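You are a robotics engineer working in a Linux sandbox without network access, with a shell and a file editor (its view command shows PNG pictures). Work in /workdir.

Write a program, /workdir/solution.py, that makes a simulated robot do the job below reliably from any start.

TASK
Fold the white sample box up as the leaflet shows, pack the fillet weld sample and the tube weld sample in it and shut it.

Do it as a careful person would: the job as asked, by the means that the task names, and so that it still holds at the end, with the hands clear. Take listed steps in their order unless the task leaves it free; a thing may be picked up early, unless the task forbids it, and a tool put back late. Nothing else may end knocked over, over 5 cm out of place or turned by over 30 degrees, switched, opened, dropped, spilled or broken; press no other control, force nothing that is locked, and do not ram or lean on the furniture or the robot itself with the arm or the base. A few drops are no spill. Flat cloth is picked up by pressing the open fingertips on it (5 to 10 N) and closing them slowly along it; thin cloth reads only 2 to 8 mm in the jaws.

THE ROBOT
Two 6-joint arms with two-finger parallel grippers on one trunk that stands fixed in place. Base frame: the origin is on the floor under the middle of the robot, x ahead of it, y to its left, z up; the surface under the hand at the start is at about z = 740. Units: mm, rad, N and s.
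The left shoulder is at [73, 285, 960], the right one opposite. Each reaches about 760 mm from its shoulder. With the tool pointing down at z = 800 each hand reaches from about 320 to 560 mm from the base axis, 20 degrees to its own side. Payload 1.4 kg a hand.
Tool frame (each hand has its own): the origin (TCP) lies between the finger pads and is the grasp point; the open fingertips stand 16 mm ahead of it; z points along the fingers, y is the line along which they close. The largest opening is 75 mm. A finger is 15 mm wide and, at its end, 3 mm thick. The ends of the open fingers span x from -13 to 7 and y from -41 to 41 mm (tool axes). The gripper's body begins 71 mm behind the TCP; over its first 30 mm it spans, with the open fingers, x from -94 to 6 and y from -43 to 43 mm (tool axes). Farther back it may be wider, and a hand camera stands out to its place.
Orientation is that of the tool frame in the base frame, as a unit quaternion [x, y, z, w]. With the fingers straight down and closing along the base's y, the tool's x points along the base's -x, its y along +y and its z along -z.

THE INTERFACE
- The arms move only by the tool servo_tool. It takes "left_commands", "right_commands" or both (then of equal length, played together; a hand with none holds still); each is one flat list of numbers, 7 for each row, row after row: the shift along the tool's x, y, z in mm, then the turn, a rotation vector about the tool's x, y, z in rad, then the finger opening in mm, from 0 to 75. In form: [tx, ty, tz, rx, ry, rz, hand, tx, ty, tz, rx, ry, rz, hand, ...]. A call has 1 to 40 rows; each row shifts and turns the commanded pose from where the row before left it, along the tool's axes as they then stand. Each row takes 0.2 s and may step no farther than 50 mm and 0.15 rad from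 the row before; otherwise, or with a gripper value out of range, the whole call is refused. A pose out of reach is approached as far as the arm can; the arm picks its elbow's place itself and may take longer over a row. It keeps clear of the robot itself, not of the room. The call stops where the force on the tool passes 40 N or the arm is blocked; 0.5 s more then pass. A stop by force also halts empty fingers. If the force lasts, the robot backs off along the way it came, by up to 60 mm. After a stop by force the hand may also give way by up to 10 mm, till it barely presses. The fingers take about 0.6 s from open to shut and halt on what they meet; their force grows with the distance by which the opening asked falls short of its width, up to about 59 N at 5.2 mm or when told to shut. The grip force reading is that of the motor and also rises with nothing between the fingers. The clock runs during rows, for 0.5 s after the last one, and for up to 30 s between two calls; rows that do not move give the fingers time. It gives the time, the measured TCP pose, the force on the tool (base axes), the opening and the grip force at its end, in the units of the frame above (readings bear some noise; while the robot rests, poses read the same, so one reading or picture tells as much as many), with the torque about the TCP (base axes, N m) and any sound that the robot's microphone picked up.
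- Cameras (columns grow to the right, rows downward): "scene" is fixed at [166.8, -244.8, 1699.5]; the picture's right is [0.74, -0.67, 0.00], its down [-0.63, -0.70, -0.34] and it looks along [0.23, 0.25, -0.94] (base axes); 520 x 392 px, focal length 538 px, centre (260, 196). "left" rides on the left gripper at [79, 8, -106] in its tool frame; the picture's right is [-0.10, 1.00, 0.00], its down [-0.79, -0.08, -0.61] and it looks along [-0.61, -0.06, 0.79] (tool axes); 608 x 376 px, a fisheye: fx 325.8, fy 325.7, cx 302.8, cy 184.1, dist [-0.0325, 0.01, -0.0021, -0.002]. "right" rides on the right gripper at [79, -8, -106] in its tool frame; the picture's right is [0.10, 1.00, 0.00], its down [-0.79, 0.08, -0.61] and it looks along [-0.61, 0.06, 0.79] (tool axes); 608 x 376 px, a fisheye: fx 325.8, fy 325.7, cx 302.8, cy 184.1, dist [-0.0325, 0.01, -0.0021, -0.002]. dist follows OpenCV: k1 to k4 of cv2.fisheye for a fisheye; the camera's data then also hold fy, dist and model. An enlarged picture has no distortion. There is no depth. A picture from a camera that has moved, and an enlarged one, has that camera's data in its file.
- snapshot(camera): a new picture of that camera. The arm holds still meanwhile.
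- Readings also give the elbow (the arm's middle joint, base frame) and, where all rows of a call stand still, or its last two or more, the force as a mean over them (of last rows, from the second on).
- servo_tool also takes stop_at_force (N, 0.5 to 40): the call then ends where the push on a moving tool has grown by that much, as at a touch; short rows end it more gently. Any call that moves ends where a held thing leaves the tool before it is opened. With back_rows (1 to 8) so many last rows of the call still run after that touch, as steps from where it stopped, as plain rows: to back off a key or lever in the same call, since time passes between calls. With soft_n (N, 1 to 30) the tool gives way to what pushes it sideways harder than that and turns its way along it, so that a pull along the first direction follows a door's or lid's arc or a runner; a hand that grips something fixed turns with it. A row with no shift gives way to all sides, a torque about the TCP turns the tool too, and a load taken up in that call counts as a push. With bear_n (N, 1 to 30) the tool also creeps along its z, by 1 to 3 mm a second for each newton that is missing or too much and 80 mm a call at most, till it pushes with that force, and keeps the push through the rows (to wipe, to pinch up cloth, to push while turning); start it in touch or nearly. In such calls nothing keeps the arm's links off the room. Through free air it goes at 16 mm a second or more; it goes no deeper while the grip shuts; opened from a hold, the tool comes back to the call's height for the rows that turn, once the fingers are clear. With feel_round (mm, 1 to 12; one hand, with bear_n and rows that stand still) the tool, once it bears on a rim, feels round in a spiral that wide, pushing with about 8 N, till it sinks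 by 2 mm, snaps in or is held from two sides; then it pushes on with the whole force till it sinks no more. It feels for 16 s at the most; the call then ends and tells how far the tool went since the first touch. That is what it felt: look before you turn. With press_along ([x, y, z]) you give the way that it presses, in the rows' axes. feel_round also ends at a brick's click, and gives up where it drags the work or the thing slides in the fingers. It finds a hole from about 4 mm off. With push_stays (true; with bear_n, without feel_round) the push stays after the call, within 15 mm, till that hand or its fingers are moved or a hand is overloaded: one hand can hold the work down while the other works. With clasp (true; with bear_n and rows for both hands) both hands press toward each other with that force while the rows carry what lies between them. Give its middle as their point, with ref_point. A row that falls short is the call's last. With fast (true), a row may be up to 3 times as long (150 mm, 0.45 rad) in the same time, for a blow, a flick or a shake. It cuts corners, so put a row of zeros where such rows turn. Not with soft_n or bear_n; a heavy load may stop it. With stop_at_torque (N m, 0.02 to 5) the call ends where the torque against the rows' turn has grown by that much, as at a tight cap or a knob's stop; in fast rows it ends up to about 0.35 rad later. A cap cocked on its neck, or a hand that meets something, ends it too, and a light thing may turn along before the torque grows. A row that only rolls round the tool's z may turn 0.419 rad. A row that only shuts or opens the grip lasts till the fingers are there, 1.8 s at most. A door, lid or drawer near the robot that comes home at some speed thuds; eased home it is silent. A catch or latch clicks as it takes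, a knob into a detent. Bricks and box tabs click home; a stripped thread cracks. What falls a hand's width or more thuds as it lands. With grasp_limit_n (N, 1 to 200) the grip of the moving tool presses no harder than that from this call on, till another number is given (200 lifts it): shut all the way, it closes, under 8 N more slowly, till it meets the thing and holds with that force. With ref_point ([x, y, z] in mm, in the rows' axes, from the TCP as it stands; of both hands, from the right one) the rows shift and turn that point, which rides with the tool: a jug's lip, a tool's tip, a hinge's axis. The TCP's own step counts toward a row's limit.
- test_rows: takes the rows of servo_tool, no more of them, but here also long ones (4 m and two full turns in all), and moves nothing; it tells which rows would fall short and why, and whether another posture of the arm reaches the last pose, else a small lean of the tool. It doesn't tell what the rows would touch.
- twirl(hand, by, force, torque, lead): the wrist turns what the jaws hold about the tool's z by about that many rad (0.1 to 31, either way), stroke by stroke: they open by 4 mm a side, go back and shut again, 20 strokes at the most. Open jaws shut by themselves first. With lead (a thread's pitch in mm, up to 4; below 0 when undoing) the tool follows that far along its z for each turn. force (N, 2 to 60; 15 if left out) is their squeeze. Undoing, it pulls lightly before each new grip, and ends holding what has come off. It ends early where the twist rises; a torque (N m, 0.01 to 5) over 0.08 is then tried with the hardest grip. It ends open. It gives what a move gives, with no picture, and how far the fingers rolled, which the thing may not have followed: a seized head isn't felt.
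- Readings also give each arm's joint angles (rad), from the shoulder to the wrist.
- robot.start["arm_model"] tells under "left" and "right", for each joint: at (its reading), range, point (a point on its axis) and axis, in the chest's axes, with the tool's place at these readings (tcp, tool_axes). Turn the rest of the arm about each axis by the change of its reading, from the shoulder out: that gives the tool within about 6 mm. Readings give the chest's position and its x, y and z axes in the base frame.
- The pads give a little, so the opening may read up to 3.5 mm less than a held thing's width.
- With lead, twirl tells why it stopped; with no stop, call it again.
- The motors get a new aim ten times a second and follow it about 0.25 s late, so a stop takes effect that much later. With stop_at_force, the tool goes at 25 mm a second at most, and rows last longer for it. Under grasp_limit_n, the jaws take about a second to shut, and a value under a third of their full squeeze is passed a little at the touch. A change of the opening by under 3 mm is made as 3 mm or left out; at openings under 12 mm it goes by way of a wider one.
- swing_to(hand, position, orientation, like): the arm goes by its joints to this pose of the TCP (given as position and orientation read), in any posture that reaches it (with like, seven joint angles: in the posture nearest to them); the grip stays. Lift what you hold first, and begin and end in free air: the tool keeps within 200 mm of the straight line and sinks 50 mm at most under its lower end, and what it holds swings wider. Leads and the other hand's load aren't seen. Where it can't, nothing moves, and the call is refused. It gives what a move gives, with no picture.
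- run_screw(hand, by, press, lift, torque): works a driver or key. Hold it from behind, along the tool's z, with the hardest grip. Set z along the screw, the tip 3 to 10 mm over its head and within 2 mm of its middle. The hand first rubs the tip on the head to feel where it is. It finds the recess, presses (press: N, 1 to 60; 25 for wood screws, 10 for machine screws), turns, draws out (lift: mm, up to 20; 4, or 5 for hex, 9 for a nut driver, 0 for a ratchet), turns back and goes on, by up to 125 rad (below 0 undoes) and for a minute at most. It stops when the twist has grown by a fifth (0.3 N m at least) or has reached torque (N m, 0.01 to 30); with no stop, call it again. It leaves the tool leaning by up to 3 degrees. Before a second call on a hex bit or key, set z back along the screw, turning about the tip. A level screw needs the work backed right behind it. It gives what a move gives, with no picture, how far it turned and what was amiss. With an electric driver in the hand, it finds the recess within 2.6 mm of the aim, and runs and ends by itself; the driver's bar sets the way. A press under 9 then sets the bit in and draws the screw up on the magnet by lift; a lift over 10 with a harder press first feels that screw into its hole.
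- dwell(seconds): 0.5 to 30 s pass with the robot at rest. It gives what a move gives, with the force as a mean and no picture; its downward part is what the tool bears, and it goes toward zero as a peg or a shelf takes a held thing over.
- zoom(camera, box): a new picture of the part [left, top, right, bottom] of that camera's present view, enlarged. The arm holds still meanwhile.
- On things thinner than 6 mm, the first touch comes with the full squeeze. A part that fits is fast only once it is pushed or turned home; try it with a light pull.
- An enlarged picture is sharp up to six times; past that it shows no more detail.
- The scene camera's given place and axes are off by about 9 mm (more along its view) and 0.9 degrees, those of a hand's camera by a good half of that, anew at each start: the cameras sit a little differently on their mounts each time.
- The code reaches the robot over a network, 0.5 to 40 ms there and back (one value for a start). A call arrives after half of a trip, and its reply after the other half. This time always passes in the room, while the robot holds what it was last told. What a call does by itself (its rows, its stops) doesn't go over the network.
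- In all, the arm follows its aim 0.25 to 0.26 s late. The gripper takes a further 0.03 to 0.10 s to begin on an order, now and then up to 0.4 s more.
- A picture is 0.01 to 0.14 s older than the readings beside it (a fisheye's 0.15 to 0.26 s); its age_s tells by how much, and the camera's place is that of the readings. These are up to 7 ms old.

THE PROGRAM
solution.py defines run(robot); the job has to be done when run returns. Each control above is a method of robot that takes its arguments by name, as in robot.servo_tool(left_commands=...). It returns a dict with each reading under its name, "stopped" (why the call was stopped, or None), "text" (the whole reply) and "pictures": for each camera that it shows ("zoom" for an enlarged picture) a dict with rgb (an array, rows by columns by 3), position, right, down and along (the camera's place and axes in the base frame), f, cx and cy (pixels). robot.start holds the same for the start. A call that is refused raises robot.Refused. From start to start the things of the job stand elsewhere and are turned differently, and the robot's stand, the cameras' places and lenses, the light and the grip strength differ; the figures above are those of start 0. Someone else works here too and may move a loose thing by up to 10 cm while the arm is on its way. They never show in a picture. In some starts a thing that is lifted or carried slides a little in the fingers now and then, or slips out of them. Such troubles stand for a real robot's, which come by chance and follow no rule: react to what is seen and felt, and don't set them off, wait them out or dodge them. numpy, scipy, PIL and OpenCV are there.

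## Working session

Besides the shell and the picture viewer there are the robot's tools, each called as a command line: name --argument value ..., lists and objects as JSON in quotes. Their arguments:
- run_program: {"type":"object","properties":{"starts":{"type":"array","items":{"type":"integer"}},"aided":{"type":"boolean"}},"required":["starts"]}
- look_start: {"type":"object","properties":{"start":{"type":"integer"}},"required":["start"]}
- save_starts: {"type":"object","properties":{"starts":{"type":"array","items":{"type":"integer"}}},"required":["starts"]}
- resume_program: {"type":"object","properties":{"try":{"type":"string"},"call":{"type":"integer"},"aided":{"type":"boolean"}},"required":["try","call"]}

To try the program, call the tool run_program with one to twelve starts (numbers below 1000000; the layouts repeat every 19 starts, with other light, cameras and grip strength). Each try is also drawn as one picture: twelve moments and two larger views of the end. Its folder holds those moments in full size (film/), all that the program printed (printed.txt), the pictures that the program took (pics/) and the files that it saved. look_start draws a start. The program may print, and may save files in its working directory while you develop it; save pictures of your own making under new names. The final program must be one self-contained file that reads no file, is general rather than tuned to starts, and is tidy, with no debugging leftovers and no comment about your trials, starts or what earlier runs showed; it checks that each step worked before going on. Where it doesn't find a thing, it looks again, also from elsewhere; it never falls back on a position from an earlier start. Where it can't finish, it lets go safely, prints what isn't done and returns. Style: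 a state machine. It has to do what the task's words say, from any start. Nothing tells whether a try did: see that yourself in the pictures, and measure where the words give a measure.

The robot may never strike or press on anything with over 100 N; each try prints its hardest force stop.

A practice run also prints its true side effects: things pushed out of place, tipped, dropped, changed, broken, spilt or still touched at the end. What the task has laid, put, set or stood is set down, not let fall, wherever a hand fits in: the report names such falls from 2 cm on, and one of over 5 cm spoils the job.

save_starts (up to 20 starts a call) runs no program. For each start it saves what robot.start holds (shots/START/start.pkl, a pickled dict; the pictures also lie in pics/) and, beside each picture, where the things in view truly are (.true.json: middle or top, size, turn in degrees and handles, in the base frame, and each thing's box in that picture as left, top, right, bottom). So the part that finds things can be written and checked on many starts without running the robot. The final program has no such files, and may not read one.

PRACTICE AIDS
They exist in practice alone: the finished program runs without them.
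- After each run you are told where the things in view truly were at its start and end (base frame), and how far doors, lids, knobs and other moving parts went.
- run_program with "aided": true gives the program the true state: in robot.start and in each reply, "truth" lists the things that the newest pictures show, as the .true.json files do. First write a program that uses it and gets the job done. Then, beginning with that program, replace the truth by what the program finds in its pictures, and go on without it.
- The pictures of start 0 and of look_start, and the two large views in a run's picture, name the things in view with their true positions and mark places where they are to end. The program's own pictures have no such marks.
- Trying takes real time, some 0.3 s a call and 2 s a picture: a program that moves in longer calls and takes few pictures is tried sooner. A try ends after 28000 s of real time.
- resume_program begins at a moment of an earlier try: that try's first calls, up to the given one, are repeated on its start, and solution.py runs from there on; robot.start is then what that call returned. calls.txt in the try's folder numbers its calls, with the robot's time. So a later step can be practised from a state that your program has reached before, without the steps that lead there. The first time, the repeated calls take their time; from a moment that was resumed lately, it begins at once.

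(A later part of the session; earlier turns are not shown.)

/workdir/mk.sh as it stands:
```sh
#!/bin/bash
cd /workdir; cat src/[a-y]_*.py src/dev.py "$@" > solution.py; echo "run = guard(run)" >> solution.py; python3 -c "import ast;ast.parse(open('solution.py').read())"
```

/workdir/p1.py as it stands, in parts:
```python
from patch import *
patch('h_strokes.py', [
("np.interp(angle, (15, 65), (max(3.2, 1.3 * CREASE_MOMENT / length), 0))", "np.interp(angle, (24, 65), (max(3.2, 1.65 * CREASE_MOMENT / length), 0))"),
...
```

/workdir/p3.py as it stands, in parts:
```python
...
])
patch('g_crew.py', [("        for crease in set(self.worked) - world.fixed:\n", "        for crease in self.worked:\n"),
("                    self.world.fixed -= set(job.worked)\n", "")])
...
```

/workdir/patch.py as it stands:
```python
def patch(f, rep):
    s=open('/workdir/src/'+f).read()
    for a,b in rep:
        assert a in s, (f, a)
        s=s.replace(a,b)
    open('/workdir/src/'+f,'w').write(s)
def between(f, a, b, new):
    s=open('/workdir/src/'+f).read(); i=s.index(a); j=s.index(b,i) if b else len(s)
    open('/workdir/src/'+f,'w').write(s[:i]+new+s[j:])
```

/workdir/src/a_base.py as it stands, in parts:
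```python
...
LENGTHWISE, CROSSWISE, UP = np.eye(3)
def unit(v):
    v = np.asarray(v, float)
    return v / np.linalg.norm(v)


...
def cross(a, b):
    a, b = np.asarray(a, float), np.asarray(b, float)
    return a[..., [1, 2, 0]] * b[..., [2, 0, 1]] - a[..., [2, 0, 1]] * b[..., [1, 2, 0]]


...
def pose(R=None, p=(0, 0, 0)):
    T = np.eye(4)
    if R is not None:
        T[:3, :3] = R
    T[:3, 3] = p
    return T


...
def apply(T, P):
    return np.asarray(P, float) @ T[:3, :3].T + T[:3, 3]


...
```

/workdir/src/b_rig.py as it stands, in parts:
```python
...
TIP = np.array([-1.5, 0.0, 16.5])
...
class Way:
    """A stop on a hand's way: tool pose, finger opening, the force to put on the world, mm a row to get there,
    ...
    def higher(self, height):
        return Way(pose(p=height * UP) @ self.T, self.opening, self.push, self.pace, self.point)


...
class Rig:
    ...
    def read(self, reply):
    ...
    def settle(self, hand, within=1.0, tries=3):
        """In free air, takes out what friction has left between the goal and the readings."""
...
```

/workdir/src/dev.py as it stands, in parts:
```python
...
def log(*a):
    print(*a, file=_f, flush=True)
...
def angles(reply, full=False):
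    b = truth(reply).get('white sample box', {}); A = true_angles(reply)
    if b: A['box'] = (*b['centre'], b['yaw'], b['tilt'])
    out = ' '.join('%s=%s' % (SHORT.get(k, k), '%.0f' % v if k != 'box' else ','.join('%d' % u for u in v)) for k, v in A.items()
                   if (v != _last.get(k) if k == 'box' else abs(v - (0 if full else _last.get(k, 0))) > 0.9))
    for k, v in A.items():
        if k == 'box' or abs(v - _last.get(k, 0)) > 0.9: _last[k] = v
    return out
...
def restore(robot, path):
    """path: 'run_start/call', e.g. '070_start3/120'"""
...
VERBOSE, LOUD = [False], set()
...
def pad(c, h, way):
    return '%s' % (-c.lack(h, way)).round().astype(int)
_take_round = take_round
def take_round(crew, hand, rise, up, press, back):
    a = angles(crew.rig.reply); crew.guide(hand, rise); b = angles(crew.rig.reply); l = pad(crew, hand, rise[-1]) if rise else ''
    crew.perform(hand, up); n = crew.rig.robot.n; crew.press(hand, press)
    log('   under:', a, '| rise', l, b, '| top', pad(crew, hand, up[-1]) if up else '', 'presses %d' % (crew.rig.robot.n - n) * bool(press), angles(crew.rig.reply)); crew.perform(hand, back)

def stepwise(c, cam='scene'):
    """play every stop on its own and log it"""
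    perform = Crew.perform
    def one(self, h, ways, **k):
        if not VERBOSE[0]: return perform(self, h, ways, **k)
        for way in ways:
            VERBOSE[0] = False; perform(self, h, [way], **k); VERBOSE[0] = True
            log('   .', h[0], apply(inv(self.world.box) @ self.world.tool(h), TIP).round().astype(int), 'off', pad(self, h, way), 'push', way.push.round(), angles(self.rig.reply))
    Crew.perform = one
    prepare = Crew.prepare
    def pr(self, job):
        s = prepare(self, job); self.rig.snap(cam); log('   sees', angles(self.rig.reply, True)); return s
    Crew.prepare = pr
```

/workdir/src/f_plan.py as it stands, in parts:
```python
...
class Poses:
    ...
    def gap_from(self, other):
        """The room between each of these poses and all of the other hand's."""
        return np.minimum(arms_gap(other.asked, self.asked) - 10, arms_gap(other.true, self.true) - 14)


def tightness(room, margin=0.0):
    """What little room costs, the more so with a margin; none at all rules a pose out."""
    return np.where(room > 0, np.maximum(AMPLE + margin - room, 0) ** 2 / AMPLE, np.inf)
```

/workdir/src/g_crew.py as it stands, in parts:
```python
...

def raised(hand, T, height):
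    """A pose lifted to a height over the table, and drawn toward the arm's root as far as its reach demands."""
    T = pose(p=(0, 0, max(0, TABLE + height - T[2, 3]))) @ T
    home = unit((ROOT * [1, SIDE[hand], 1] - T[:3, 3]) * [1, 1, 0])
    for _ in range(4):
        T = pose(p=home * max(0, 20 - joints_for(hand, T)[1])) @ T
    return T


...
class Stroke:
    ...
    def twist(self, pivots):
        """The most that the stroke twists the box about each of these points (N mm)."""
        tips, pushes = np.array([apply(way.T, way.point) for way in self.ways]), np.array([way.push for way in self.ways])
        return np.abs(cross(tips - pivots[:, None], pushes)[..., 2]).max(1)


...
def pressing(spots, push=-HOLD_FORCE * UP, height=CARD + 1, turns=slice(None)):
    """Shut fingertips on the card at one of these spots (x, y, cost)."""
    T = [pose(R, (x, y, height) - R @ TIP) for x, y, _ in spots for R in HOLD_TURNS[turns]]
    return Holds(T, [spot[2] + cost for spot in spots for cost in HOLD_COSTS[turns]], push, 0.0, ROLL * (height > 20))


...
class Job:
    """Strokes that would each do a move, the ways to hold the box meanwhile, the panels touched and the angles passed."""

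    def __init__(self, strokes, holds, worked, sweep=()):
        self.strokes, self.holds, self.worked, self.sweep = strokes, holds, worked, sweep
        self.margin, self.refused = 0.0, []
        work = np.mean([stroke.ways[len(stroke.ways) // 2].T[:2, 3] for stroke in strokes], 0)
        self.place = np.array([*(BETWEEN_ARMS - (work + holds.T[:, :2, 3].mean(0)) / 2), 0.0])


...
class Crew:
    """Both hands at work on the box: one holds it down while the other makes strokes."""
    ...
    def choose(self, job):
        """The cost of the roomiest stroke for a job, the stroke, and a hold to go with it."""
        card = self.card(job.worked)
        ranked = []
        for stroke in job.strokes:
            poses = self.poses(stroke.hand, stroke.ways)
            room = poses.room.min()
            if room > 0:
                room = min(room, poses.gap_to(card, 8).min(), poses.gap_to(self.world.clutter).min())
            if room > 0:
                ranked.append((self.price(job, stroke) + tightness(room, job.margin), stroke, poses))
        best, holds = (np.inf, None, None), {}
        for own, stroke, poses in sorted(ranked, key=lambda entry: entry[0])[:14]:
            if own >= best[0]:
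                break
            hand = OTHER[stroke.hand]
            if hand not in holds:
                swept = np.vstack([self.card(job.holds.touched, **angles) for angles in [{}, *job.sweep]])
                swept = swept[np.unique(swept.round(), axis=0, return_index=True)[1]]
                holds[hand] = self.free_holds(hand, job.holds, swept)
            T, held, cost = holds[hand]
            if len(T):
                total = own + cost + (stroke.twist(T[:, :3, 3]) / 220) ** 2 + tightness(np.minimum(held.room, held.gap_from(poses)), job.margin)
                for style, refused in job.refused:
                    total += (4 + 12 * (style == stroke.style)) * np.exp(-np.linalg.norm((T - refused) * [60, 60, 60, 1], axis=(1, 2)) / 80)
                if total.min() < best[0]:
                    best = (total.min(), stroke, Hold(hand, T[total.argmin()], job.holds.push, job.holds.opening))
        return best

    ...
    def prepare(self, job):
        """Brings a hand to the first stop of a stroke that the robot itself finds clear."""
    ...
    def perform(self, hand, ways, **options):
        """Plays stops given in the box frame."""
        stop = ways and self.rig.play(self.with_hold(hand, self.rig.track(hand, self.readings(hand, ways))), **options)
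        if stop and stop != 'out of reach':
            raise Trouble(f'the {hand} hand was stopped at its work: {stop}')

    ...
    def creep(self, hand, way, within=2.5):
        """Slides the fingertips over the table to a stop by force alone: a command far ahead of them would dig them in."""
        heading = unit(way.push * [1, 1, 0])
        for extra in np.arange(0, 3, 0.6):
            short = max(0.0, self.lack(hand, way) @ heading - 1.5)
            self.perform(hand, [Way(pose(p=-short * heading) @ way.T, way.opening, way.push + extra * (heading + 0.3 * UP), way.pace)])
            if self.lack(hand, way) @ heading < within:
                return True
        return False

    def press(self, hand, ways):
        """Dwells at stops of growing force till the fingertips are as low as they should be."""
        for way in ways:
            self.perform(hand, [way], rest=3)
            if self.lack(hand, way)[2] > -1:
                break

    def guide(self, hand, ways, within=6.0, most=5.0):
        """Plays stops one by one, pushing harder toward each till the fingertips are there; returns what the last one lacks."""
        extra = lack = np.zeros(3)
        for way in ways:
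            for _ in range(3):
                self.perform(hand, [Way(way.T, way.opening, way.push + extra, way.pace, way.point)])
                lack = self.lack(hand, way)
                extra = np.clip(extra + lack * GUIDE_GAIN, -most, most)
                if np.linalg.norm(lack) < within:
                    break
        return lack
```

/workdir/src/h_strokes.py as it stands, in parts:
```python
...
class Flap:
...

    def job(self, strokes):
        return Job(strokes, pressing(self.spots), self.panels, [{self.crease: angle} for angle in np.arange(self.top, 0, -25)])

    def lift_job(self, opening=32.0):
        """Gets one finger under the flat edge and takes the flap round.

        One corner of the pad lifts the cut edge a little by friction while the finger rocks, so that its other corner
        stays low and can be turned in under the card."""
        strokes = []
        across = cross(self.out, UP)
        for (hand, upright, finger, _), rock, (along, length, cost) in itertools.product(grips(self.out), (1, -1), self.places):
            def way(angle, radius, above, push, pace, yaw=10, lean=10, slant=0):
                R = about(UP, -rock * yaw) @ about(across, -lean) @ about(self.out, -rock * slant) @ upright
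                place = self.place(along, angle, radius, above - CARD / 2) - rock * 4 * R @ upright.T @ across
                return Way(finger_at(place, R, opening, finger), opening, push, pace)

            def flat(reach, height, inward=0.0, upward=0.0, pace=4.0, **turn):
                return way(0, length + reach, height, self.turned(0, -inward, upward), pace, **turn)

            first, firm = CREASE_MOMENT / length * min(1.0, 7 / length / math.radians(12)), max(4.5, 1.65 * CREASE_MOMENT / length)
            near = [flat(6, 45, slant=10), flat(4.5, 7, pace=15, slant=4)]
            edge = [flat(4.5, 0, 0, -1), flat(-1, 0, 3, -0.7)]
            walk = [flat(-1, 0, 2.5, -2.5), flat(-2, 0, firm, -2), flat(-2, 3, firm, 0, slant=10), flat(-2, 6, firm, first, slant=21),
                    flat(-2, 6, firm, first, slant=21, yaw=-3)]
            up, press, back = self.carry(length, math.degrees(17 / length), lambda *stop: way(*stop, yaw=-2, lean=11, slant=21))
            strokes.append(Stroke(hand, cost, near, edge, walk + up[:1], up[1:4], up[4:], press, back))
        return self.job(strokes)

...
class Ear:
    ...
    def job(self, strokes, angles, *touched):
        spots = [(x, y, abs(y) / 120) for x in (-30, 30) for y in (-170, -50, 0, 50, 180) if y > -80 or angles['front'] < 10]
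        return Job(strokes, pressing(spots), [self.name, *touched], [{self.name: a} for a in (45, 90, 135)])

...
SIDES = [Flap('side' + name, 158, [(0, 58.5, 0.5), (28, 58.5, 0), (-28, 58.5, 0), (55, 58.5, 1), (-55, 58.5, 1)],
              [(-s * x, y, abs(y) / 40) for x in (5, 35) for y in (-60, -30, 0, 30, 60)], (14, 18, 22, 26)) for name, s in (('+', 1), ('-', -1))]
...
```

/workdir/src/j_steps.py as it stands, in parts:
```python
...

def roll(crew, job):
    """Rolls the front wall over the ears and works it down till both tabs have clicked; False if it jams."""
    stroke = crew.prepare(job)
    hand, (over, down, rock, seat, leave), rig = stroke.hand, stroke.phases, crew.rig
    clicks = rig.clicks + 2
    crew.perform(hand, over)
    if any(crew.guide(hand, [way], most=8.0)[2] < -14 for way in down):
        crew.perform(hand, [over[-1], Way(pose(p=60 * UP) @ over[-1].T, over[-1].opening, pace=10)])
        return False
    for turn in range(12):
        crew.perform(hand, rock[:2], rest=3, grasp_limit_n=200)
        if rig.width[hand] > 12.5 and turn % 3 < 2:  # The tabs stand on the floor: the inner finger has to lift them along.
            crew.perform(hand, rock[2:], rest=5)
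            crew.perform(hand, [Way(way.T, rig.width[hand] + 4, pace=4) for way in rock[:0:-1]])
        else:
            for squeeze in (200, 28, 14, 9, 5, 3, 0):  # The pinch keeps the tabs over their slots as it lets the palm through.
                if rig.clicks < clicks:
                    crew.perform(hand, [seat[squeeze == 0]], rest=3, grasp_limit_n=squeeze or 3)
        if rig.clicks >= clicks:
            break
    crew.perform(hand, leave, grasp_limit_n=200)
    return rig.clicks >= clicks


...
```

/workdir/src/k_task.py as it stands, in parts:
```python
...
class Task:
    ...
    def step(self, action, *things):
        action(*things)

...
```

```bash
cd /workdir && cat src/b_rig.py && cut -c1-260 runs/108_start26/log.txt
```

```text
HANDS = ('left', 'right')
# How far each joint comes to rest behind its command, going down and going up.
LAG_LOW = np.radians([-0.22, -0.75, -0.75, -0.15, -0.25, -0.45])
LAG_HIGH = np.radians([0.22, 0.75, 0.30, 0.45, 0.25, 0.45])
LAG_GAIN = 4.0
STIFFNESS = np.array([80.0, 80.0, 80.0, 10.0, 10.0, 10.0]) * 1000  # N mm / rad
MOST_OFFSET = 108.0  # A command much farther than this from the hand counts as blocked.
TIP = np.array([-1.5, 0.0, 16.5])
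NO_PUSH = np.zeros(3)


class Trouble(Exception):
    """A step cannot be done as planned."""


class NoRoom(Trouble):
    """The arms cannot get at a step as things lie."""


class NoWay(Trouble):
    """A hand cannot get to a pose through free air."""


class Way:
    """A stop on a hand's way: tool pose, finger opening, the force to put on the world, mm a row to get there,
    and the point of the tool that pushes."""

    def __init__(self, T, opening=None, push=NO_PUSH, pace=30.0, point=TIP):
        self.T, self.opening, self.push, self.pace, self.point = T, opening, np.asarray(push, float), pace, point

    def higher(self, height):
        return Way(pose(p=height * UP) @ self.T, self.opening, self.push, self.pace, self.point)


def turned_about(point, vec):
    R = rot(vec)
    return pose(R, point - R @ point)


def tip_jacobian(hand, q, point=TIP):
    T, points, axes = arm_at(hand, q)
    tip = dot(T[..., :3, :3], point[..., None, :]) + T[..., :3, 3]
    return cross(axes, tip[..., None, :] - points)


def loaded(hand, q, push, point=TIP):
    """The joint command that makes a point of the tool push with a force while the joints stand at q."""
    return q + dot(tip_jacobian(hand, q, point), push[..., None, :]) / STIFFNESS


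def spare_turn(q):
    """How far the joints are from their ends, in half degrees, which weigh like mm of clearance."""
    return 2 * np.degrees(np.minimum(q - JOINT_LOW, JOINT_HIGH - q)).min(-1)


def spare_reach(hand, T):
    q, stretch = joints_for(hand, T)
    return np.minimum(2 * stretch, spare_turn(q))


class Rig:
    """The two arms, driven by absolute poses in terms of their readings, with the joints' friction led."""

    def __init__(self, robot):
        self.robot = robot
        self.at, self.force, self.torque, self.width, self.squeeze, self.joints = {}, {}, {}, {}, {}, {}
        self.read(robot.start)
        self.goal = {h: self.at[h].copy() for h in HANDS}
        self.cmd = {h: self.at[h].copy() for h in HANDS}
        self.lead = {h: np.zeros(6) for h in HANDS}
        self.trim = {h: np.zeros(6) for h in HANDS}
        self.push = {h: NO_PUSH for h in HANDS}
        self.opening = {h: float(self.width[h]) for h in HANDS}
        self.clicks = 0

    def read(self, reply):
        self.reply = reply
        for h in HANDS:
            if h + '_position' in reply:
                self.at[h] = pose(Rotation.from_quat(reply[h + '_orientation']).as_matrix(), reply[h + '_position'])
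                self.force[h] = np.array(reply[h + '_force'], float)
                self.torque[h] = np.array(reply[h + '_torque'], float)
                self.width[h] = reply[h + '_width']
                self.squeeze[h] = reply[h + '_gripper_force']
                self.joints[h] = np.delete(reply[h + '_joint angles'], 2)

    def row(self, hand, way):
        q = joints_for(hand, way.T)[0]
        change = wrap(q - joints_for(hand, self.goal[hand])[0])
        self.lead[hand] = np.clip(self.lead[hand] + LAG_GAIN * change, LAG_LOW, LAG_HIGH)
        self.trim[hand] = self.trim[hand] * math.exp(-np.abs(change).max() / 0.5)
        bent = loaded(hand, q, way.push, way.point) - q
        bent *= MOST_OFFSET / max(MOST_OFFSET, np.linalg.norm(arm_at(hand, q + bent)[0][:3, 3] - way.T[:3, 3]))
        step = inv(self.cmd[hand]) @ arm_at(hand, q + bent + self.lead[hand] + self.trim[hand])[0]
        shift, turn = step[:3, 3], rotvec(step[:3, :3])
        shift = shift * min(1.0, 49.5 / max(np.linalg.norm(shift), 1e-9))
        turn = turn * min(1.0, 0.149 / max(np.linalg.norm(turn), 1e-9))
        self.cmd[hand] = self.cmd[hand] @ pose(rot(turn), shift)
        self.goal[hand], self.opening[hand], self.push[hand] = way.T.copy(), way.opening, way.push
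        return [float(v) for v in (*shift, *turn, min(75.0, max(0.0, way.opening)))]

    def play(self, tracks, rest=1, **options):
        """Plays rows given as {hand: [Way, ...]}; returns why it stopped, or None."""
        for h, track in tracks.items():
            if min(spare_reach(h, way.T) for way in track) < 2:
                raise Trouble(f'the {h} hand cannot reach')
        first, count, halts = 0, max(len(t) for t in tracks.values()) + rest, 0
        while first < count:
            span = range(first, min(first + 40, count))
            commands = {h + '_commands': [v for i in span for v in self.row(h, track[min(i, len(track) - 1)])]
                        for h, track in tracks.items()}
            self.read(self.robot.servo_tool(**commands, **options))
            self.clicks += sum(line.count('click') for line in self.reply['text'].splitlines() if 'heard' in line)
            stop, short = self.reply['stopped'], [h for h in tracks if f'{h} hand out of reach' in self.reply['text']]
            for h in HANDS if stop else short:
                self.lose_track(h)
            row = re.search(r'row (\d+).*left the tool', stop or '')
            if row and halts < 3:  # Card that springs off the fingers is no reason to stop.
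                first, halts = first + max(int(row[1]) - 2, 0), halts + 1
            elif stop or short:
                return stop or 'out of reach'
            else:
                first = span.stop
        return None

    def could_play(self, tracks):
        """Asks the robot whether these rows are clear of its own body and within its reach; nothing moves."""
        trial, commands = copy.copy(self), {}
        vars(trial).update({name: dict(value) for name, value in vars(self).items() if isinstance(value, dict)})
        for h, track in tracks.items():
            last, rows, stride = self.cmd[h], [], math.ceil(len(track) / 40)
            for left, way in zip(range(len(track) - 1, -1, -1), track):
                opening = trial.row(h, way)[-1]
                if left % stride == 0:
                    step, last = inv(last) @ trial.cmd[h], trial.cmd[h]
                    rows += [float(v) for v in (*step[:3, 3], *rotvec(step[:3, :3]), opening)]
            commands[h + '_commands'] = rows
        try:
            return 'would fall short' not in self.robot.test_rows(**commands)['text']
        except self.robot.Refused:
            return False

    def lose_track(self, hand):
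        """The robot has put its own command in place of ours: start again from the readings."""
        self.goal[hand], self.push[hand], self.trim[hand] = self.at[hand].copy(), NO_PUSH, np.zeros(6)
        self.cmd[hand] = arm_at(hand, joints_for(hand, self.at[hand])[0] + self.lead[hand])[0]

    def track(self, hand, ways):
        """Rows from the last goal through these stops."""
        rows = []
        last = Way(self.goal[hand], self.opening[hand], self.push[hand])
        for way in ways:
            opening = last.opening if way.opening is None else way.opening
            shift = np.linalg.norm(way.T[:3, 3] - last.T[:3, 3]) + abs(opening - last.opening) / 2
            angle = np.linalg.norm(rotvec(last.T[:3, :3].T @ way.T[:3, :3]))
            n = math.ceil(max(1, shift / way.pace, angle / 0.12, np.linalg.norm(way.push - last.push) / 2.5))
            rows += [Way(blend(last.T, way.T, s), last.opening + s * (opening - last.opening), last.push + s * (way.push - last.push),
                         point=way.point) for s in np.arange(1, n + 1) / n]
            last = rows[-1]
        return rows

    def move(self, hand, *ways, rest=1, **options):
        return self.play({hand: self.track(hand, ways)}, rest, **options)

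    def felt(self, hand):
        """The force that the fingertips put on the world, from how far the joints are held off their command."""
        q = joints_for(hand, self.at[hand])[0]
        off = wrap(joints_for(hand, self.cmd[hand])[0] - q) - self.lead[hand]
        doubt = (LAG_HIGH - LAG_LOW) / 2
        return np.linalg.lstsq(tip_jacobian(hand, q) / (STIFFNESS * doubt)[:, None], off / doubt, rcond=None)[0]

    def miss(self, hand):
        return self.goal[hand][:3, 3] - self.at[hand][:3, 3]

    def settle(self, hand, within=1.0, tries=3):
        """In free air, takes out what friction has left between the goal and the readings."""
        for _ in range(tries):
            goal, miss = self.goal[hand], np.linalg.norm(self.miss(hand))
            if miss > 6 or np.linalg.norm(rotvec(goal[:3, :3].T @ self.at[hand][:3, :3])) > 0.03:
                self.lose_track(hand)
                self.move(hand, Way(goal))
                continue
            if miss < within:
                break
            error = wrap(joints_for(hand, self.goal[hand])[0] - joints_for(hand, self.at[hand])[0])
            lead = np.clip(self.lead[hand] + LAG_GAIN * error, LAG_LOW, LAG_HIGH)
            self.trim[hand] = self.trim[hand] + 0.8 * error * (np.abs(lead - self.lead[hand]) < np.abs(error))
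            self.lead[hand] = lead
            self.move(hand, Way(self.goal[hand]))

    def snap(self, camera):
        self.reply = self.robot.snapshot(camera=camera)
        return self.reply['pictures'][camera]

    def zoom(self, camera, box):
        self.reply = self.robot.zoom(camera=camera, box=[int(v) for v in box])
        return self.reply['pictures']['zoom']
STATE 35 t0 cpu0 fold_side side+
  look 38 r 0.86/246 err [-4  8  1] 
  look 43 l 0.76/156 err [-2  7  1] 
 job 44 l z[ -2   0 -10] x[ -2 -10   0] hold [-35 -60] z[  3   0 -10] 
   . l tip [122.2   7.8   5.1] w 32 miss [ 2 -1  5] felt [0 0 0] | box=388,127,741,-6,0
   . l tip [126.7   7.3   2.5] w 32 miss [-2 -1  0] felt [ 0  0 -1] | 
   . l tip [105.2   9.    2.6] w 32 miss [19 -2  1] felt [ 0 -1 -1] | 
   . l tip [98.2  9.7 -5.1] w 32 miss [20 -3  9] felt [ 0  0 -1] | 
   . l tip [74.  10.2 -2.7] w 32 miss [42 -4  8] felt [0 0 0] | 
   . l tip [74.5  7.9  3.4] w 32 miss [41 -2  4] felt [0 0 1] | 
   . l tip [83.1  3.3 15.4] w 32 miss [33  3 -6] felt [0 0 0] | 
   . l tip [79.4 -1.5 10.4] w 32 miss [36  3 -1] felt [0 0 0] | 
   . l tip [76.9 -1.6 19.9] w 32 miss [36  4 -4] felt [-1  0  0] | 
   . l tip [114.9   1.7  54.8] w 32 miss [ 0  1 -1] felt [ 0  0 -1] | 
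```

```bash
cd /workdir && cat > exp21.py <<'E'


def run(robot):
    task, c, w, rig = restore(robot, '101_start30/35')
    LOUD.add('all')
    stepwise(c, 'left')
    task.step(task.fold_side, SIDES[0])
E
./mk.sh exp21.py; grep -n -A12 "STATE.*fold_side side+" runs/101_start30/log.txt | cut -c1-200 | head -50; cat t63.py
```

```text
22:STATE 35 t36 cpu4 fold_side side+
23- DRAG [325.   70.   25.7]
24-  look 38 l 0.85/179 err [-2  3  1] 
25-  look 44 l 0.85/175 err [-2  3  0] 
26-  -> box=370,103,742,10,0
27-  look 49 r 0.90/195 err [-1  2  1] 
28-  look 54 l 0.67/170 err [-1  1  0] 
29- job 55 l z[ -2   0 -10] x[ 2 10  0] hold [-35 -60] z[  0   3 -10] 
30-   under: S+=12 box=366,105,742,13,0 | rise [ 5  1 -2] S+=4 box=364,105,741,13,0 | top [-31  18 -13] presses 1 
31-  look 78 l 0.78/135 err [3 2 1] S+? be+? fe+? 
32-  look 81 l 0.91/196 err [0 1 1] 
33-  =  | est S+=5
34:STATE 81 t121 cpu26 fold_side side+
35-  look 84 l 0.68/167 err [0 1 1] 
36- job 85 l z[ -2   0 -10] x[ 2 10  0] hold [-35 -60] z[  0   3 -10] 
37-   under: S+=16 box=361,107,742,16,0 | rise [1 0 0] S+=7 box=360,107,741,16,0 | top [-29  20 -13] presses 1 
38-  look 109 l 0.85/132 err [2 1 1] S+? be+? 
39-  look 112 l 0.62/235 err [1 2 1] S++4 
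40-  =  | est S+=11
41:STATE 112 t162 cpu31 fold_side side+
42-  look 115 l 0.67/169 err [1 1 0] S++3 
43- job 116 l z[ -2   0 -10] x[ 2 10  0] hold [-35 -60] z[  0   3 -10] 
44-   under: S+=20 box=358,108,742,18,0 | rise [ 3 -1  0] S+=9 box=355,108,741,20,0 | top [-29  23 -13] presses 1 
45-  look 141 l 0.85/133 err [4 2 0] S+? be+? 
46-  look 144 l 0.63/236 err [2 2 0] S++4 
47-  =  | est 
48:STATE 144 t220 cpu52 fold_side side+
49-  look 150 r 0.87/191 err [2 0 0] 
50-  look 155 l 0.79/151 err [1 0 0] 
51- job 156 l z[-4 -3 -9] x[-1  9 -3] hold [-35   0] z[  3  -2 -10] 
52-   under:  | rise [-2  2 -1] S+=23 | top [-2  4 -2] presses 2 S+=161 be+=-77 fe+=-77
53-  look 168 l 0.89/174 err [0 2 0] be+? 
54-  look 171 l 0.93/177 err [1 2 0] 
55-  look   spot  tub/tub [ 1 10] 4 fil/tub [ 15 -23] 4 | loose 3
56-  = S+=88 be+=-38 fe+=-38 | est S+=88 be+=-39 fe+=-38
57-STATE 171 t271 cpu58 fold_side side-
58- SHUNT [400.  70. -30.]
59-  look 179 l 0.81/255 err [-2  2  0] 
60-  look 184 l 0.78/249 err [ 3 -1  0] 
import glob,re,sys,collections
rows=[]
for f in sorted(glob.glob('runs/*/log.txt')):
    if int(f.split('/')[1][:3]) not in map(int,sys.argv[1].split(',')): continue
    cur=None
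    for l in open(f).read().split('\n'):
        if l.startswith('STATE'):
            cur=None
            if re.search(r'fold|raise',l): cur=dict(run=f.split('/')[1][-2:],n=l.split()[1],what=l.split()[-1],job='',under='',res=''); rows.append(cur)
        elif cur and l.startswith(' job'): cur['job']=re.sub(r'\s+',' ',l[9:]).strip().split('hold')[0]
        elif cur and 'under:' in l: cur['under']=re.sub(r'box=\S+','',re.sub(r'\s+',' ',l[10:]))
        elif cur and l.startswith('  =') and not cur['res']: cur['res']=re.sub(r'box=\S+','',l[4:].split('|')[0])
        elif cur and 'TROUBLE' in l: cur['under']+='TROUBLE'
key={'side+':'S\\+','side-':'S-','front':'F','wing+':'w\\+','wing-':'w-','flap':'fl','raise_lid':'[BL]'}
need={'side+':84,'side-':84,'front':25,'wing+':80,'wing-':80,'flap':55,'raise_lid':0}
st=collections.defaultdict(lambda:[0,0])
for i,r in enumerate(rows):
    again=i+1<len(rows) and rows[i+1]['run']==r['run'] and rows[i+1]['what']==r['what']
    k=(r['what'],r['job'][:1]); st[k][0]+=1; st[k][1]+=again
    if again and r['run']!='26': print(r['run'],r['n'],r['what'],r['job'],'|',r['under'][:100],'=>',r['res'][:30])
print(dict(st))
```

resume_program --try "runs/101_start30" --call 35 --aided true

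```text
start 30: the program ran to its end; ended at 125 s after 57 calls; force stops 0; side effects: sample box is still touched; picture: runs/109_start30/film.png
truly, at the start (base frame, mm): white sample box middle [522.0, 235.0, 741.0], turned 25.0 degrees; fillet weld sample middle [391.0, -262.0, 749.0], turned -161.0 degrees; white sample box inside top [521.0, 237.0, 743.0], turned 25.0 degrees; tube weld sample middle [490.0, -171.0, 751.0], turned -103.0 degrees; white sample box left lid wing middle [343.0, 394.0, 741.0], turned to 0.0 degrees (shut 90.0, open 0.0); white sample box lid flap middle [387.0, 522.0, 741.0], turned to 0.0 degrees (shut 90.0, open 0.0); white sample box lid middle [430.0, 431.0, 741.0], turned to 0.0 degrees (shut 90.0, open 0.0); white sample box left back ear middle [381.0, 288.0, 741.0], turned to 0.0 degrees (shut 90.0, open 0.0); large ball finial middle [446.0, 620.0, 766.0], turned -90.0 degrees; white sample box left front ear middle [472.0, 93.0, 741.0], turned to -0.0 degrees (shut 90.0, open 0.0); white sample box back wall middle [475.0, 336.0, 741.0], turned to -0.0 degrees (shut 90.0, open 0.0); white sample box right lid wing middle [514.0, 474.0, 741.0], turned to 0.0 degrees (shut 90.0, open 0.0); large ball finial middle [446.0, 690.0, 766.0], turned -90.0 degrees; small ball finial middle [516.0, 620.0, 760.0], turned -90.0 degrees; white sample box left side middle [426.0, 191.0, 741.0], turned to -0.0 degrees (shut 90.0, open 0.0); white sample box inner wall middle [596.0, 77.0, 741.0], turned to -0.0 degrees (shut 90.0, open 0.0)
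truly, at the end (base frame, mm): white sample box middle [369.0, 110.0, 741.0], turned 14.0 degrees; fillet weld sample middle [391.0, -262.0, 749.0], turned -161.0 degrees; white sample box inside top [368.0, 112.0, 743.0], turned 14.0 degrees; tube weld sample middle [490.0, -171.0, 751.0], turned -103.0 degrees; white sample box front wall middle [396.0, 3.0, 742.0], turned to 0.1 degrees (shut 90.0, open 0.0); white sample box left front ear middle [293.0, -21.0, 742.0], turned to 0.1 degrees (shut 90.0, open 0.0); white sample box wall top middle [404.0, -29.0, 742.0], turned to -0.0 degrees (shut 90.0, open 0.0); white sample box left side middle [266.0, 84.0, 742.0], turned to 0.0 degrees (shut 90.0, open 0.0); white sample box right side middle [471.0, 136.0, 744.0], turned to 5.6 degrees (shut 90.0, open 0.0); white sample box inner wall middle [412.0, -60.0, 742.0], turned to -0.0 degrees (shut 90.0, open 0.0); white sample box right back ear middle [444.0, 240.0, 744.0], turned to 0.0 degrees (shut 90.0, open 0.0); white sample box right front ear middle [498.0, 32.0, 744.0], turned to 0.0 degrees (shut 90.0, open 0.0); white sample box back wall middle [341.0, 217.0, 742.0], turned to 0.0 degrees (shut 90.0, open 0.0); white sample box left back ear middle [240.0, 188.0, 742.0], turned to 0.0 degrees (shut 90.0, open 0.0); white sample box right lid wing middle [405.0, 346.0, 742.0], turned to 0.0 degrees (shut 90.0, open 0.0); white sample box lid middle [315.0, 319.0, 742.0], turned to -0.0 degrees (shut 90.0, open 0.0)
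truly, parts that move: white sample box left lid wing turns from 90 (shut) to 0 (open) degrees: 0 at the start, 0 to 0 on the way, 0 at the end; white sample box lid flap turns from 90 (shut) to 0 (open) degrees: 0 at the start, 0 to 0 on the way, 0 at the end; white sample box lid turns from 90 (shut) to 0 (open) degrees: 0 at the start, 0 to 0.1 on the way, -0 at the end; white sample box left back ear turns from 90 (shut) to 0 (open) degrees: 0 at the start, 0 to 0 on the way, 0 at the end; white sample box left front ear turns from 90 (shut) to 0 (open) degrees: -0 at the start, -0 to 0.1 on the way, 0.1 at the end; white sample box back wall turns from 90 (shut) to 0 (open) degrees: -0 at the start, -0.2 to -0 on the way, 0 at the end; white sample box right lid wing turns from 90 (shut) to 0 (open) degrees: 0 at the start, 0 to 0 on the way, 0 at the end; white sample box left side turns from 90 (shut) to 0 (open) degrees: -0 at the start, -0 to -0 on the way, 0 at the end
```

```bash
cd /workdir && cut -c1-200 runs/109_start30/log.txt | head -60
```

```text
STATE 35 t0 cpu0 fold_side side+
 DRAG [325.   70.   25.7]
  look 38 l 0.84/180 err [-3  3  1] 
  look 44 l 0.85/173 err [-3  3  0] 
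  -> box=375,107,742,11,0
  look 49 r 0.91/194 err [-2  3  0] 
  look 54 l 0.67/176 err [-2  2  0] 
 job 55 l z[ -2   0 -10] x[ 2 10  0] hold [-35 -60] z[  0   3 -10] 
   sees box=375,107,741,11,0
   . l [128  36  48] off [2 2 1] push [0. 0. 0.] 
   . l [125  35  12] off [1 1 3] push [0. 0. 0.] 
   . l [125  34   5] off [ 1 -1  2] push [ 0.  0. -1.] 
   . l [118  33   5] off [-5 -1  2] push [-3.  0. -1.] 
   . l [118  33   5] off [-1 -2  1] push [-2.  0. -2.] 
   . l [117  33   5] off [-1 -2  1] push [-6.  0. -2.] 
   . l [116  35   6] off [-2  0  0] push [-6.  0.  0.] S+=2 box=374,108,741,11,0
   . l [112  40   8] off [-6  6  0] push [-6.  0.  2.] S+=4 box=371,109,741,13,0
   . l [110  37   8] off [-7  7 -1] push [-6.  0.  2.] box=371,109,742,13,0
   . l [108  39  16] off [-7  8  1] push [-6.  0.  2.] S+=12 box=370,109,742,14,0
   . l [105  41  19] off [-4 10 -9] push [-6.  0.  1.] S+=15 box=369,110,742,14,0
   . l [103  41  25] off [-6 10 -2] push [-5. -1.  4.] S+=21 box=368,110,742,15,0
   . l [104  38  28] off [-6  7  0] push [-5. -2.  5.] S+=22 box=369,110,742,14,0
   . l [87 10 52] off [-15 -21  13] push [-3. -3.  4.] S+=6 box=369,110,741,14,0
   . l [91 24 44] off [-10  -7   6] push [-1. -1. -0.] 
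   . l [99 30 42] off [-3 -1  4] push [ 0.  0. -2.] 
   . l [96 33 39] off [ 5  2 -9] push [ 2.  0. -3.] 
   . l [96 31 44] off [ 5  0 -3] push [ 1. -0. -0.] 
   . l [95 30 50] off [ 4 -1  2] push [ 0. -0.  1.] 
   . l [53 36 51] off [-25   5   0] push [-3.  0.  1.] 
   . l [33 39 51] off [-31   8  -1] push [-4.  0.  0.] 
   . l [19 40 47] off [-34   9  -3] push [-4.  0. -1.] 
   . l [ 8 41 41] off [-34  10  -5] push [-4.  0. -2.] 
   . l [ 0 41 31] off [-30  10  -7] push [-3.  0. -3.] 
   . l [-8 46 20] off [-31  15 -10] push [-3.  0. -7.] 
   . l [-13  50   9] off [-31  19 -13] push [ -3.   0. -11.] 
   . l [-12  50   9] off [-30  19 -13] push [ -2.   0. -14.] 
   under:  | rise [ 4 -1  2]  | top [-30  19 -13] presses 1 
   . l [16 37 31] off [-12   6  -5] push [-1.  0. -1.] 
   . l [36 35 46] off [-8  4 -1] push [-1.  0. -0.] 
   . l [58 33 52] off [-4  2  0] push [-1.  0.  0.] 
   . l [84 32 51] off [1 1 1] push [0. 0. 0.] 
   . l [88 32 63] off [1 1 0] push [0. 0. 0.] 
   . l [88 32 98] off [ 0  1 -1] push [0. 0. 0.] 
```

```bash
cd /workdir && cp -r src src_bak_109 && cat patch.py && python3 - <<'E'
from patch import *
patch('b_rig.py', [('''    def higher(self, height):
        return Way(pose(p=height * UP) @ self.T, self.opening, self.push, self.pace, self.point)
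''', '''    def changed(self, shift=(0, 0, 0), push=0.0):
        return Way(pose(p=shift) @ self.T, self.opening, self.push + push, self.pace, self.point)
''')])
patch('g_crew.py', [('''[Way(pose(p=-short * heading) @ way.T, way.opening, way.push + extra * (heading + 0.3 * UP), way.pace)]''', '''[way.changed(-short * heading, extra * (heading + 0.3 * UP))]'''),
 ('''[Way(way.T, way.opening, way.push + extra, way.pace, way.point)]''', '''[way.changed(push=extra)]'''),
 ('''    def press(self, hand, ways):''', '''    def climb(self, hand, ways):
        """Takes a flap's edge along its arc, pushing harder along it where the edge lags; False if the finger slips off."""
        extra = 0.0
        for way in ways:
            ahead = unit(self.lack(hand, way))
            for _ in range(3):
                self.perform(hand, [way.changed(push=extra * ahead)])
                lack = self.lack(hand, way)
                if np.linalg.norm(lack - ahead * (lack @ ahead)) > 16:
                    return False
                extra = np.clip(extra + 0.25 * lack @ ahead, -2, 5)
                if lack @ ahead < 6:
                    break
        return True

    def press(self, hand, ways):''')])
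E
grep -n "higher" src/*.py
```

```text
def patch(f, rep):
    s=open('/workdir/src/'+f).read()
    for a,b in rep:
        assert a in s, (f, a)
        s=s.replace(a,b)
    open('/workdir/src/'+f,'w').write(s)
def between(f, a, b, new):
    s=open('/workdir/src/'+f).read(); i=s.index(a); j=s.index(b,i) if b else len(s)
    open('/workdir/src/'+f,'w').write(s[:i]+new+s[j:])
src/g_crew.py:47:    """A pose drawn back till it is this much higher: straight up (along = 0), along its fingers (1) or in between."""
src/j_steps.py:41:    edge, walk, rise = ([way.higher(early) for way in ways] for ways in (edge, walk, rise))
```

```bash
cd /workdir && cat > t64.py <<'E'
import glob,re,sys
for f in sorted(glob.glob('runs/*/log.txt')):
    if int(f.split('/')[1][:3]) not in map(int,sys.argv[1].split(',')): continue
    cur=None; yaw=None
    for l in open(f).read().split('\n'):
        if l.startswith('STATE'): cur=l.split()[-1] if re.search(sys.argv[2],l) else None; n=l.split()[1]
        if cur and l.startswith(' job'): job=re.sub(r'\s+',' ',l[9:]).strip(); y0=yaw
        m=re.findall(r'box=\d+,-?\d+,\d+,(-?\d+)',l)
        if m: yaw=int(m[-1])
        if cur and 'under:' in l: print(f.split('/')[1][-2:],n,job,'yaw',y0,yaw,re.sub(r'box=\S+|presses|[bf]e.=\S+','',re.sub(r'\s+',' ',l[10:]))[:80])
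E
python3 t64.py 101,106 'side side\+' | grep -v "^26"
```

```text
21 69 z[ -2 0 -10] x[ -2 -10 0] hold [-35 0] z[ 3 0 -10] yaw -4 -3 S+=12  | rise [2 0 4] S+=54  | top [5 1 0]  3 S+=148  
24 35 z[ -2 0 -10] x[ -2 -10 0] hold [-35 -30] z[ 0 0 -10] yaw 3 5 S+=13  | rise [ 3 0 -2] S+=10  | top [-22 13 -13]  1 
24 81 z[ -2 0 -10] x[ -2 -10 0] hold [-35 -30] z[ 0 0 -10] yaw 5 6 S+=25  | rise [ 0 -1 1] S+=54  | top [18 0 0]  1 S+=141  
24 107 l z[-2 -3 -9] x[ 1 -9 3] hold [-35 -30] z[ 0 0 -10] yaw 6 6  | rise [ 6 -1 0] S+=82 | top [16 1 0]  1 S+=142  
24 123 l z[-2 -3 -9] x[ 1 -9 3] hold [-35 -30] z[ 0 0 -10] yaw 6 6  | rise [ 4 -1 1] S+=88 | top [15 0 -1]  1 S+=143  
28 35 z[ -2 0 -10] x[ 2 -10 0] hold [-35 0] z[ 0 -3 -10] yaw -17 -21 S+=11  | rise [5 3 0] S+=6  | top [-16 -26 -13]  1 
28 81 z[ -2 0 -10] x[ 2 -10 0] hold [-35 0] z[ 0 -3 -10] yaw -21 -21 S+=17 | rise [-3 1 2] S+=59 | top [ 1 -2 -2]  2 S+=161  
29 35 z[ -2 0 -10] x[ -2 -10 0] hold [-35 -60] z[ 0 3 -10] yaw 20 23 S+=12  | rise [ 4 0 -1] S+=7  | top [-21 16 -13]  1 
29 91 z[ -2 0 -10] x[ -2 -10 0] hold [-35 -60] z[ 0 3 -10] yaw 23 24 S+=21  | rise [-2 0 2] S+=17  | top [-23 17 -13]  1 
29 121 l z[-4 -3 -9] x[ 1 -9 3] hold [-35 -60] z[ 0 3 -10] yaw 24 24  | rise [-5 0 -2] S+=34  | top [-2 4 2]  4 S+=151  
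30 35 z[ -2 0 -10] x[ 2 10 0] hold [-35 -60] z[ 0 3 -10] yaw 10 13 S+=12  | rise [ 5 1 -2] S+=4  | top [-31 18 -13]  1 
30 81 z[ -2 0 -10] x[ 2 10 0] hold [-35 -60] z[ 0 3 -10] yaw 13 16 S+=16  | rise [1 0 0] S+=7  | top [-29 20 -13]  1 
30 112 l z[ -2 0 -10] x[ 2 10 0] hold [-35 -60] z[ 0 3 -10] yaw 16 20 S+=20  | rise [ 3 -1 0] S+=9  | top [-29 23 -13]  1 
30 144 l z[-4 -3 -9] x[-1 9 -3] hold [-35 0] z[ 3 -2 -10] yaw 20 20  | rise [-2 2 -1] S+=23 | top [-2 4 -2]  2 S+=161  
32 35 z[ -2 0 -10] x[ -2 -10 0] hold [ -5 -60] z[ -2 3 -10] yaw -38 -38 S+=13 | rise [2 1 3] S+=54 | top [-2 0 0]  2 S+=160   
33 35 z[ -2 0 -10] x[ 2 10 0] hold [-35 -60] z[ 0 5 -8] yaw None 48 S+=12  | rise [2 0 3] S+=54  | top [-3 1 0]  1 S+=160  
33 64 z[-2 -3 -9] x[-1 9 -3] hold [-35 -60] z[ 0 5 -8] yaw 48 48  | rise [ 4 -2 1] S+=94 | top [-4 5 -1]  1 S+=161  
34 35 z[ -2 0 -10] x[ -2 -10 0] hold [ -5 -60] z[ 2 3 -10] yaw -25 -24 S+=13 | rise [2 1 2] S+=55  | top [-3 1 0]  2 S+=160   
20 35 z[ -2 0 -10] x[ 2 10 0] hold [-35 0] z[ 2 3 -10] yaw None 37 S+=10  | rise [1 2 3] S+=53  | top [-3 3 -2]  2 S+=161  
22 35 z[ -2 0 -10] x[ -2 -10 0] hold [-35 -60] z[ 0 0 -10] yaw 8 10 S+=11  | rise [ 5 -1 -1] S+=8  | top [-25 16 -14]  1 
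22 81 z[ -2 0 -10] x[ -2 -10 0] hold [-35 -60] z[ 0 0 -10] yaw 10 12 S+=23  | rise [ 0 -1 2] S+=54  | top [-2 1 1]  3 S+=150  
23 35 z[ -2 0 -10] x[ 2 -10 0] hold [-35 0] z[ 2 -3 -10] yaw None -33 S+=12  | rise [ 1 -1 2] S+=56 | top [-2 -6 -1]  3 S+=162  
25 35 z[ -2 0 -10] x[ 2 -10 0] hold [-35 30] z[ 0 -3 -10] yaw -35 -37 S+=12  | rise [-4 -1 2]  | top [-22 -24 -13]  1 
25 81 z[-2 3 -9] x[-1 -9 -3] hold [-35 30] z[ 0 -3 -10] yaw -37 -37  | rise [-3 -2 -3] S+=25 | top [-3 -5 1]  1 S+=160  
25 99 r z[-4 3 -9] x[-1 -9 -3] hold [-35 30] z[ 0 -3 -10] yaw -37 -37  | rise [4 3 0] S+=91 | top [ 1 -1 -1]  1 S+=160  
27 35 z[ -2 0 -10] x[ -2 -10 0] hold [-35 -60] z[ 3 2 -10] yaw -16 -15 S+=13  | rise [2 2 3] S+=54  | top [ 1 2 -2]  2 S+=160  
31 35 z[ -2 0 -10] x[ 2 10 0] hold [-35 -60] z[ 0 5 -8] yaw None 21 S+=11  | rise [2 2 2] S+=51  | top [-5 4 -2]  2 S+=161  
35 35 z[ -2 0 -10] x[ -2 -10 0] hold [ -5 -30] z[ 3 2 -10] yaw 3 4 S+=12  | rise [3 0 2] S+=52  | top [19 -2 -1]  1 S+=140  
35 74 z[-4 -3 -9] x[ 1 -9 3] hold [ -5 -30] z[ 3 2 -10] yaw 4 4  | rise [ 6 -1 -1] S+=83 | top [16 -2 0]  1 S+=144  
35 90 z[-2 -3 -9] x[ 1 -9 3] hold [ -5 -30] z[ 3 2 -10] yaw 4 4  | rise [ 4 -1 1] S+=90 | top [15 -1 0]  1 S+=145  
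36 35 z[ -2 0 -10] x[ 2 -10 0] hold [-35 0] z[ 2 -3 -10] yaw None -34 S+=10  | rise [1 1 4] S+=56 | top [-1 -2 -2]  2 S+=161  
37 35 z[ -2 0 -10] x[ 2 10 0] hold [-35 0] z[ 0 5 -8] yaw None 31 S+=12  | rise [2 0 2] S+=53 | top [-4 4 -2]  2 S+=161  
```

```bash
cd /workdir && python3 - <<'E'
from patch import *
between('g_crew.py', '    def climb(self', '    def guide(self', '''    def climb(self, hand, ways):
        """Takes a flap's edge on from the first of these stops, pushing harder along its arc where it lags; False if it slips off."""
        extra = 0.0
        for last, way in zip(ways, ways[1:]):
            ahead = heading(last, way)
            for _ in range(3):
                self.perform(hand, [way.changed(push=extra * ahead)])
                lack = self.lack(hand, way)
                if np.linalg.norm(cross(lack, ahead)) > 20:
                    return False
                extra = np.clip(extra + 0.25 * lack @ ahead, -2, 5)
                if lack @ ahead < 6:
                    break
        return True

    def press(self, hand, ways, ahead):
        """Dwells at stops of growing force till the fingertips are as far ahead as they should be."""
        for way in ways:
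            self.perform(hand, [way], rest=3)
            if self.lack(hand, way) @ ahead < 1:
                break

''')
patch('g_crew.py', [('''        heading = unit(way.push * [1, 1, 0])
        for extra in np.arange(0, 3, 0.6):
            short = max(0.0, self.lack(hand, way) @ heading - 1.5)
            self.perform(hand, [way.changed(-short * heading, extra * (heading + 0.3 * UP))])
            if self.lack(hand, way) @ heading < within:
                return True
        return False
''', '''        ahead = unit(way.push * [1, 1, 0])
        for extra in np.arange(0, 3, 0.6):
            short = max(0.0, self.lack(hand, way) @ ahead - 1.5)
            self.perform(hand, [way.changed(-short * ahead, extra * (ahead + 0.3 * UP))])
            if self.lack(hand, way) @ ahead < within:
                break
'''),
('''def raised(hand, T, height):''', '''def heading(way, later):
    return unit(apply(later.T, TIP) - apply(way.T, TIP))


def raised(hand, T, height):'''),
('''    """Strokes that would each do a move, the ways to hold the box meanwhile, the panels touched and the angles passed."""

    def __init__(self, strokes, holds, worked, sweep=()):
        self.strokes, self.holds, self.worked, self.sweep = strokes, holds, worked, sweep
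''', '''    """Strokes that would each do a move, the ways to hold the box meanwhile, the panels touched and the angles passed.

    A touchy job fails if the box turns under the hold."""

    def __init__(self, strokes, holds, worked, sweep=(), touchy=False):
        self.strokes, self.holds, self.worked, self.sweep, self.touchy = strokes, holds, worked, sweep, touchy
'''),
('''                total = own + cost + (stroke.twist(T[:, :3, 3]) / 220) ** 2 + tightness(np.minimum(held.room, held.gap_from(poses)), job.margin)
''', '''                twist = (stroke.twist(T[:, :3, 3]) / 220) ** 2
                total = own + cost + twist + job.touchy * twist ** 2 + tightness(np.minimum(held.room, held.gap_from(poses)), job.margin)
''')])
patch('h_strokes.py', [('''    def job(self, strokes):
        return Job(strokes, pressing(self.spots), self.panels, [{self.crease: angle} for angle in np.arange(self.top, 0, -25)])
''', '''    def job(self, strokes, touchy=False):
        return Job(strokes, pressing(self.spots), self.panels, [{self.crease: angle} for angle in np.arange(self.top, 0, -25)], touchy)
'''),
('''up[1:4], up[4:], press, back))
        return self.job(strokes)''', '''up[1:4], up[4:], press, back))
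        return self.job(strokes, touchy=True)''')])
between('j_steps.py', 'def take_round', 'def roll(', '''def take_round(crew, hand, up, press, back):
    crew.perform(hand, up)
    if press:
        crew.press(hand, press, heading(*up[-2:]))
    crew.perform(hand, back)


def push(crew, job):
    """Takes a flap round that stands off the table."""
    stroke = crew.prepare(job)
    hand, (behind, rise, *others) = stroke.hand, stroke.phases
    crew.perform(hand, behind)
    crew.guide(hand, rise)
    take_round(crew, hand, *others)
    return True


def lift(crew, job):
    """Takes a flat flap up by its edge; False if the finger did not get under it or slipped off."""
    stroke = crew.prepare(job)
    hand, (near, edge, walk, rise, up, press, back) = stroke.hand, stroke.phases
    crew.perform(hand, near)
    crew.rig.settle(hand)
    crew.perform(hand, edge[:1])
    shift = UP * np.clip(-crew.lack(hand, edge[0])[2] - 1, 0, 5)  # How much sooner than reckoned the finger met the table.
    crew.creep(hand, edge[1].changed(shift))
    for way in walk:
        crew.perform(hand, [way.changed(shift)])
    lack = crew.lack(hand, walk[-1].changed(shift))
    shift -= lack * [1, 1, 0] * 0.7  # The box has given way, and the finger must keep its squeeze on the edge.
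    under = np.linalg.norm(lack) < 16 and crew.climb(hand, [way.changed(shift) for way in walk[-1:] + rise])
    if under:
        take_round(crew, hand, up, press, back)
    else:
        crew.perform(hand, [Way(pose(p=40 * UP) @ (walk + rise)[-1].T, walk[-1].opening, pace=14)])
    return under


''')
between('dev.py', '_take_round = take_round', 'def stepwise', '''_climb = Crew.climb
def _cl(crew, hand, ways):
    a = pad(crew, hand, ways[0]), angles(crew.rig.reply); n = crew.rig.robot.n; ok = _climb(crew, hand, ways)
    log('   under:', *a, '| rise', crew.rig.robot.n - n, pad(crew, hand, ways[-1]), angles(crew.rig.reply), 'SLIP' * (not ok)); return ok
Crew.climb = _cl
_take_round = take_round
def take_round(crew, hand, up, press, back):
    crew.perform(hand, up); n = crew.rig.robot.n
    if press: crew.press(hand, press, heading(*up[-2:]))
    log('   top', pad(crew, hand, up[-1]) if up else '', 'presses %d' % (crew.rig.robot.n - n) * bool(press), angles(crew.rig.reply)); crew.perform(hand, back)

''')
E
grep -n "creep" src/*.py; ./mk.sh exp21.py
```

```text
src/g_crew.py:566:    def creep(self, hand, way, within=2.5):
src/j_steps.py:43:    crew.creep(hand, edge[1].changed(shift))
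```

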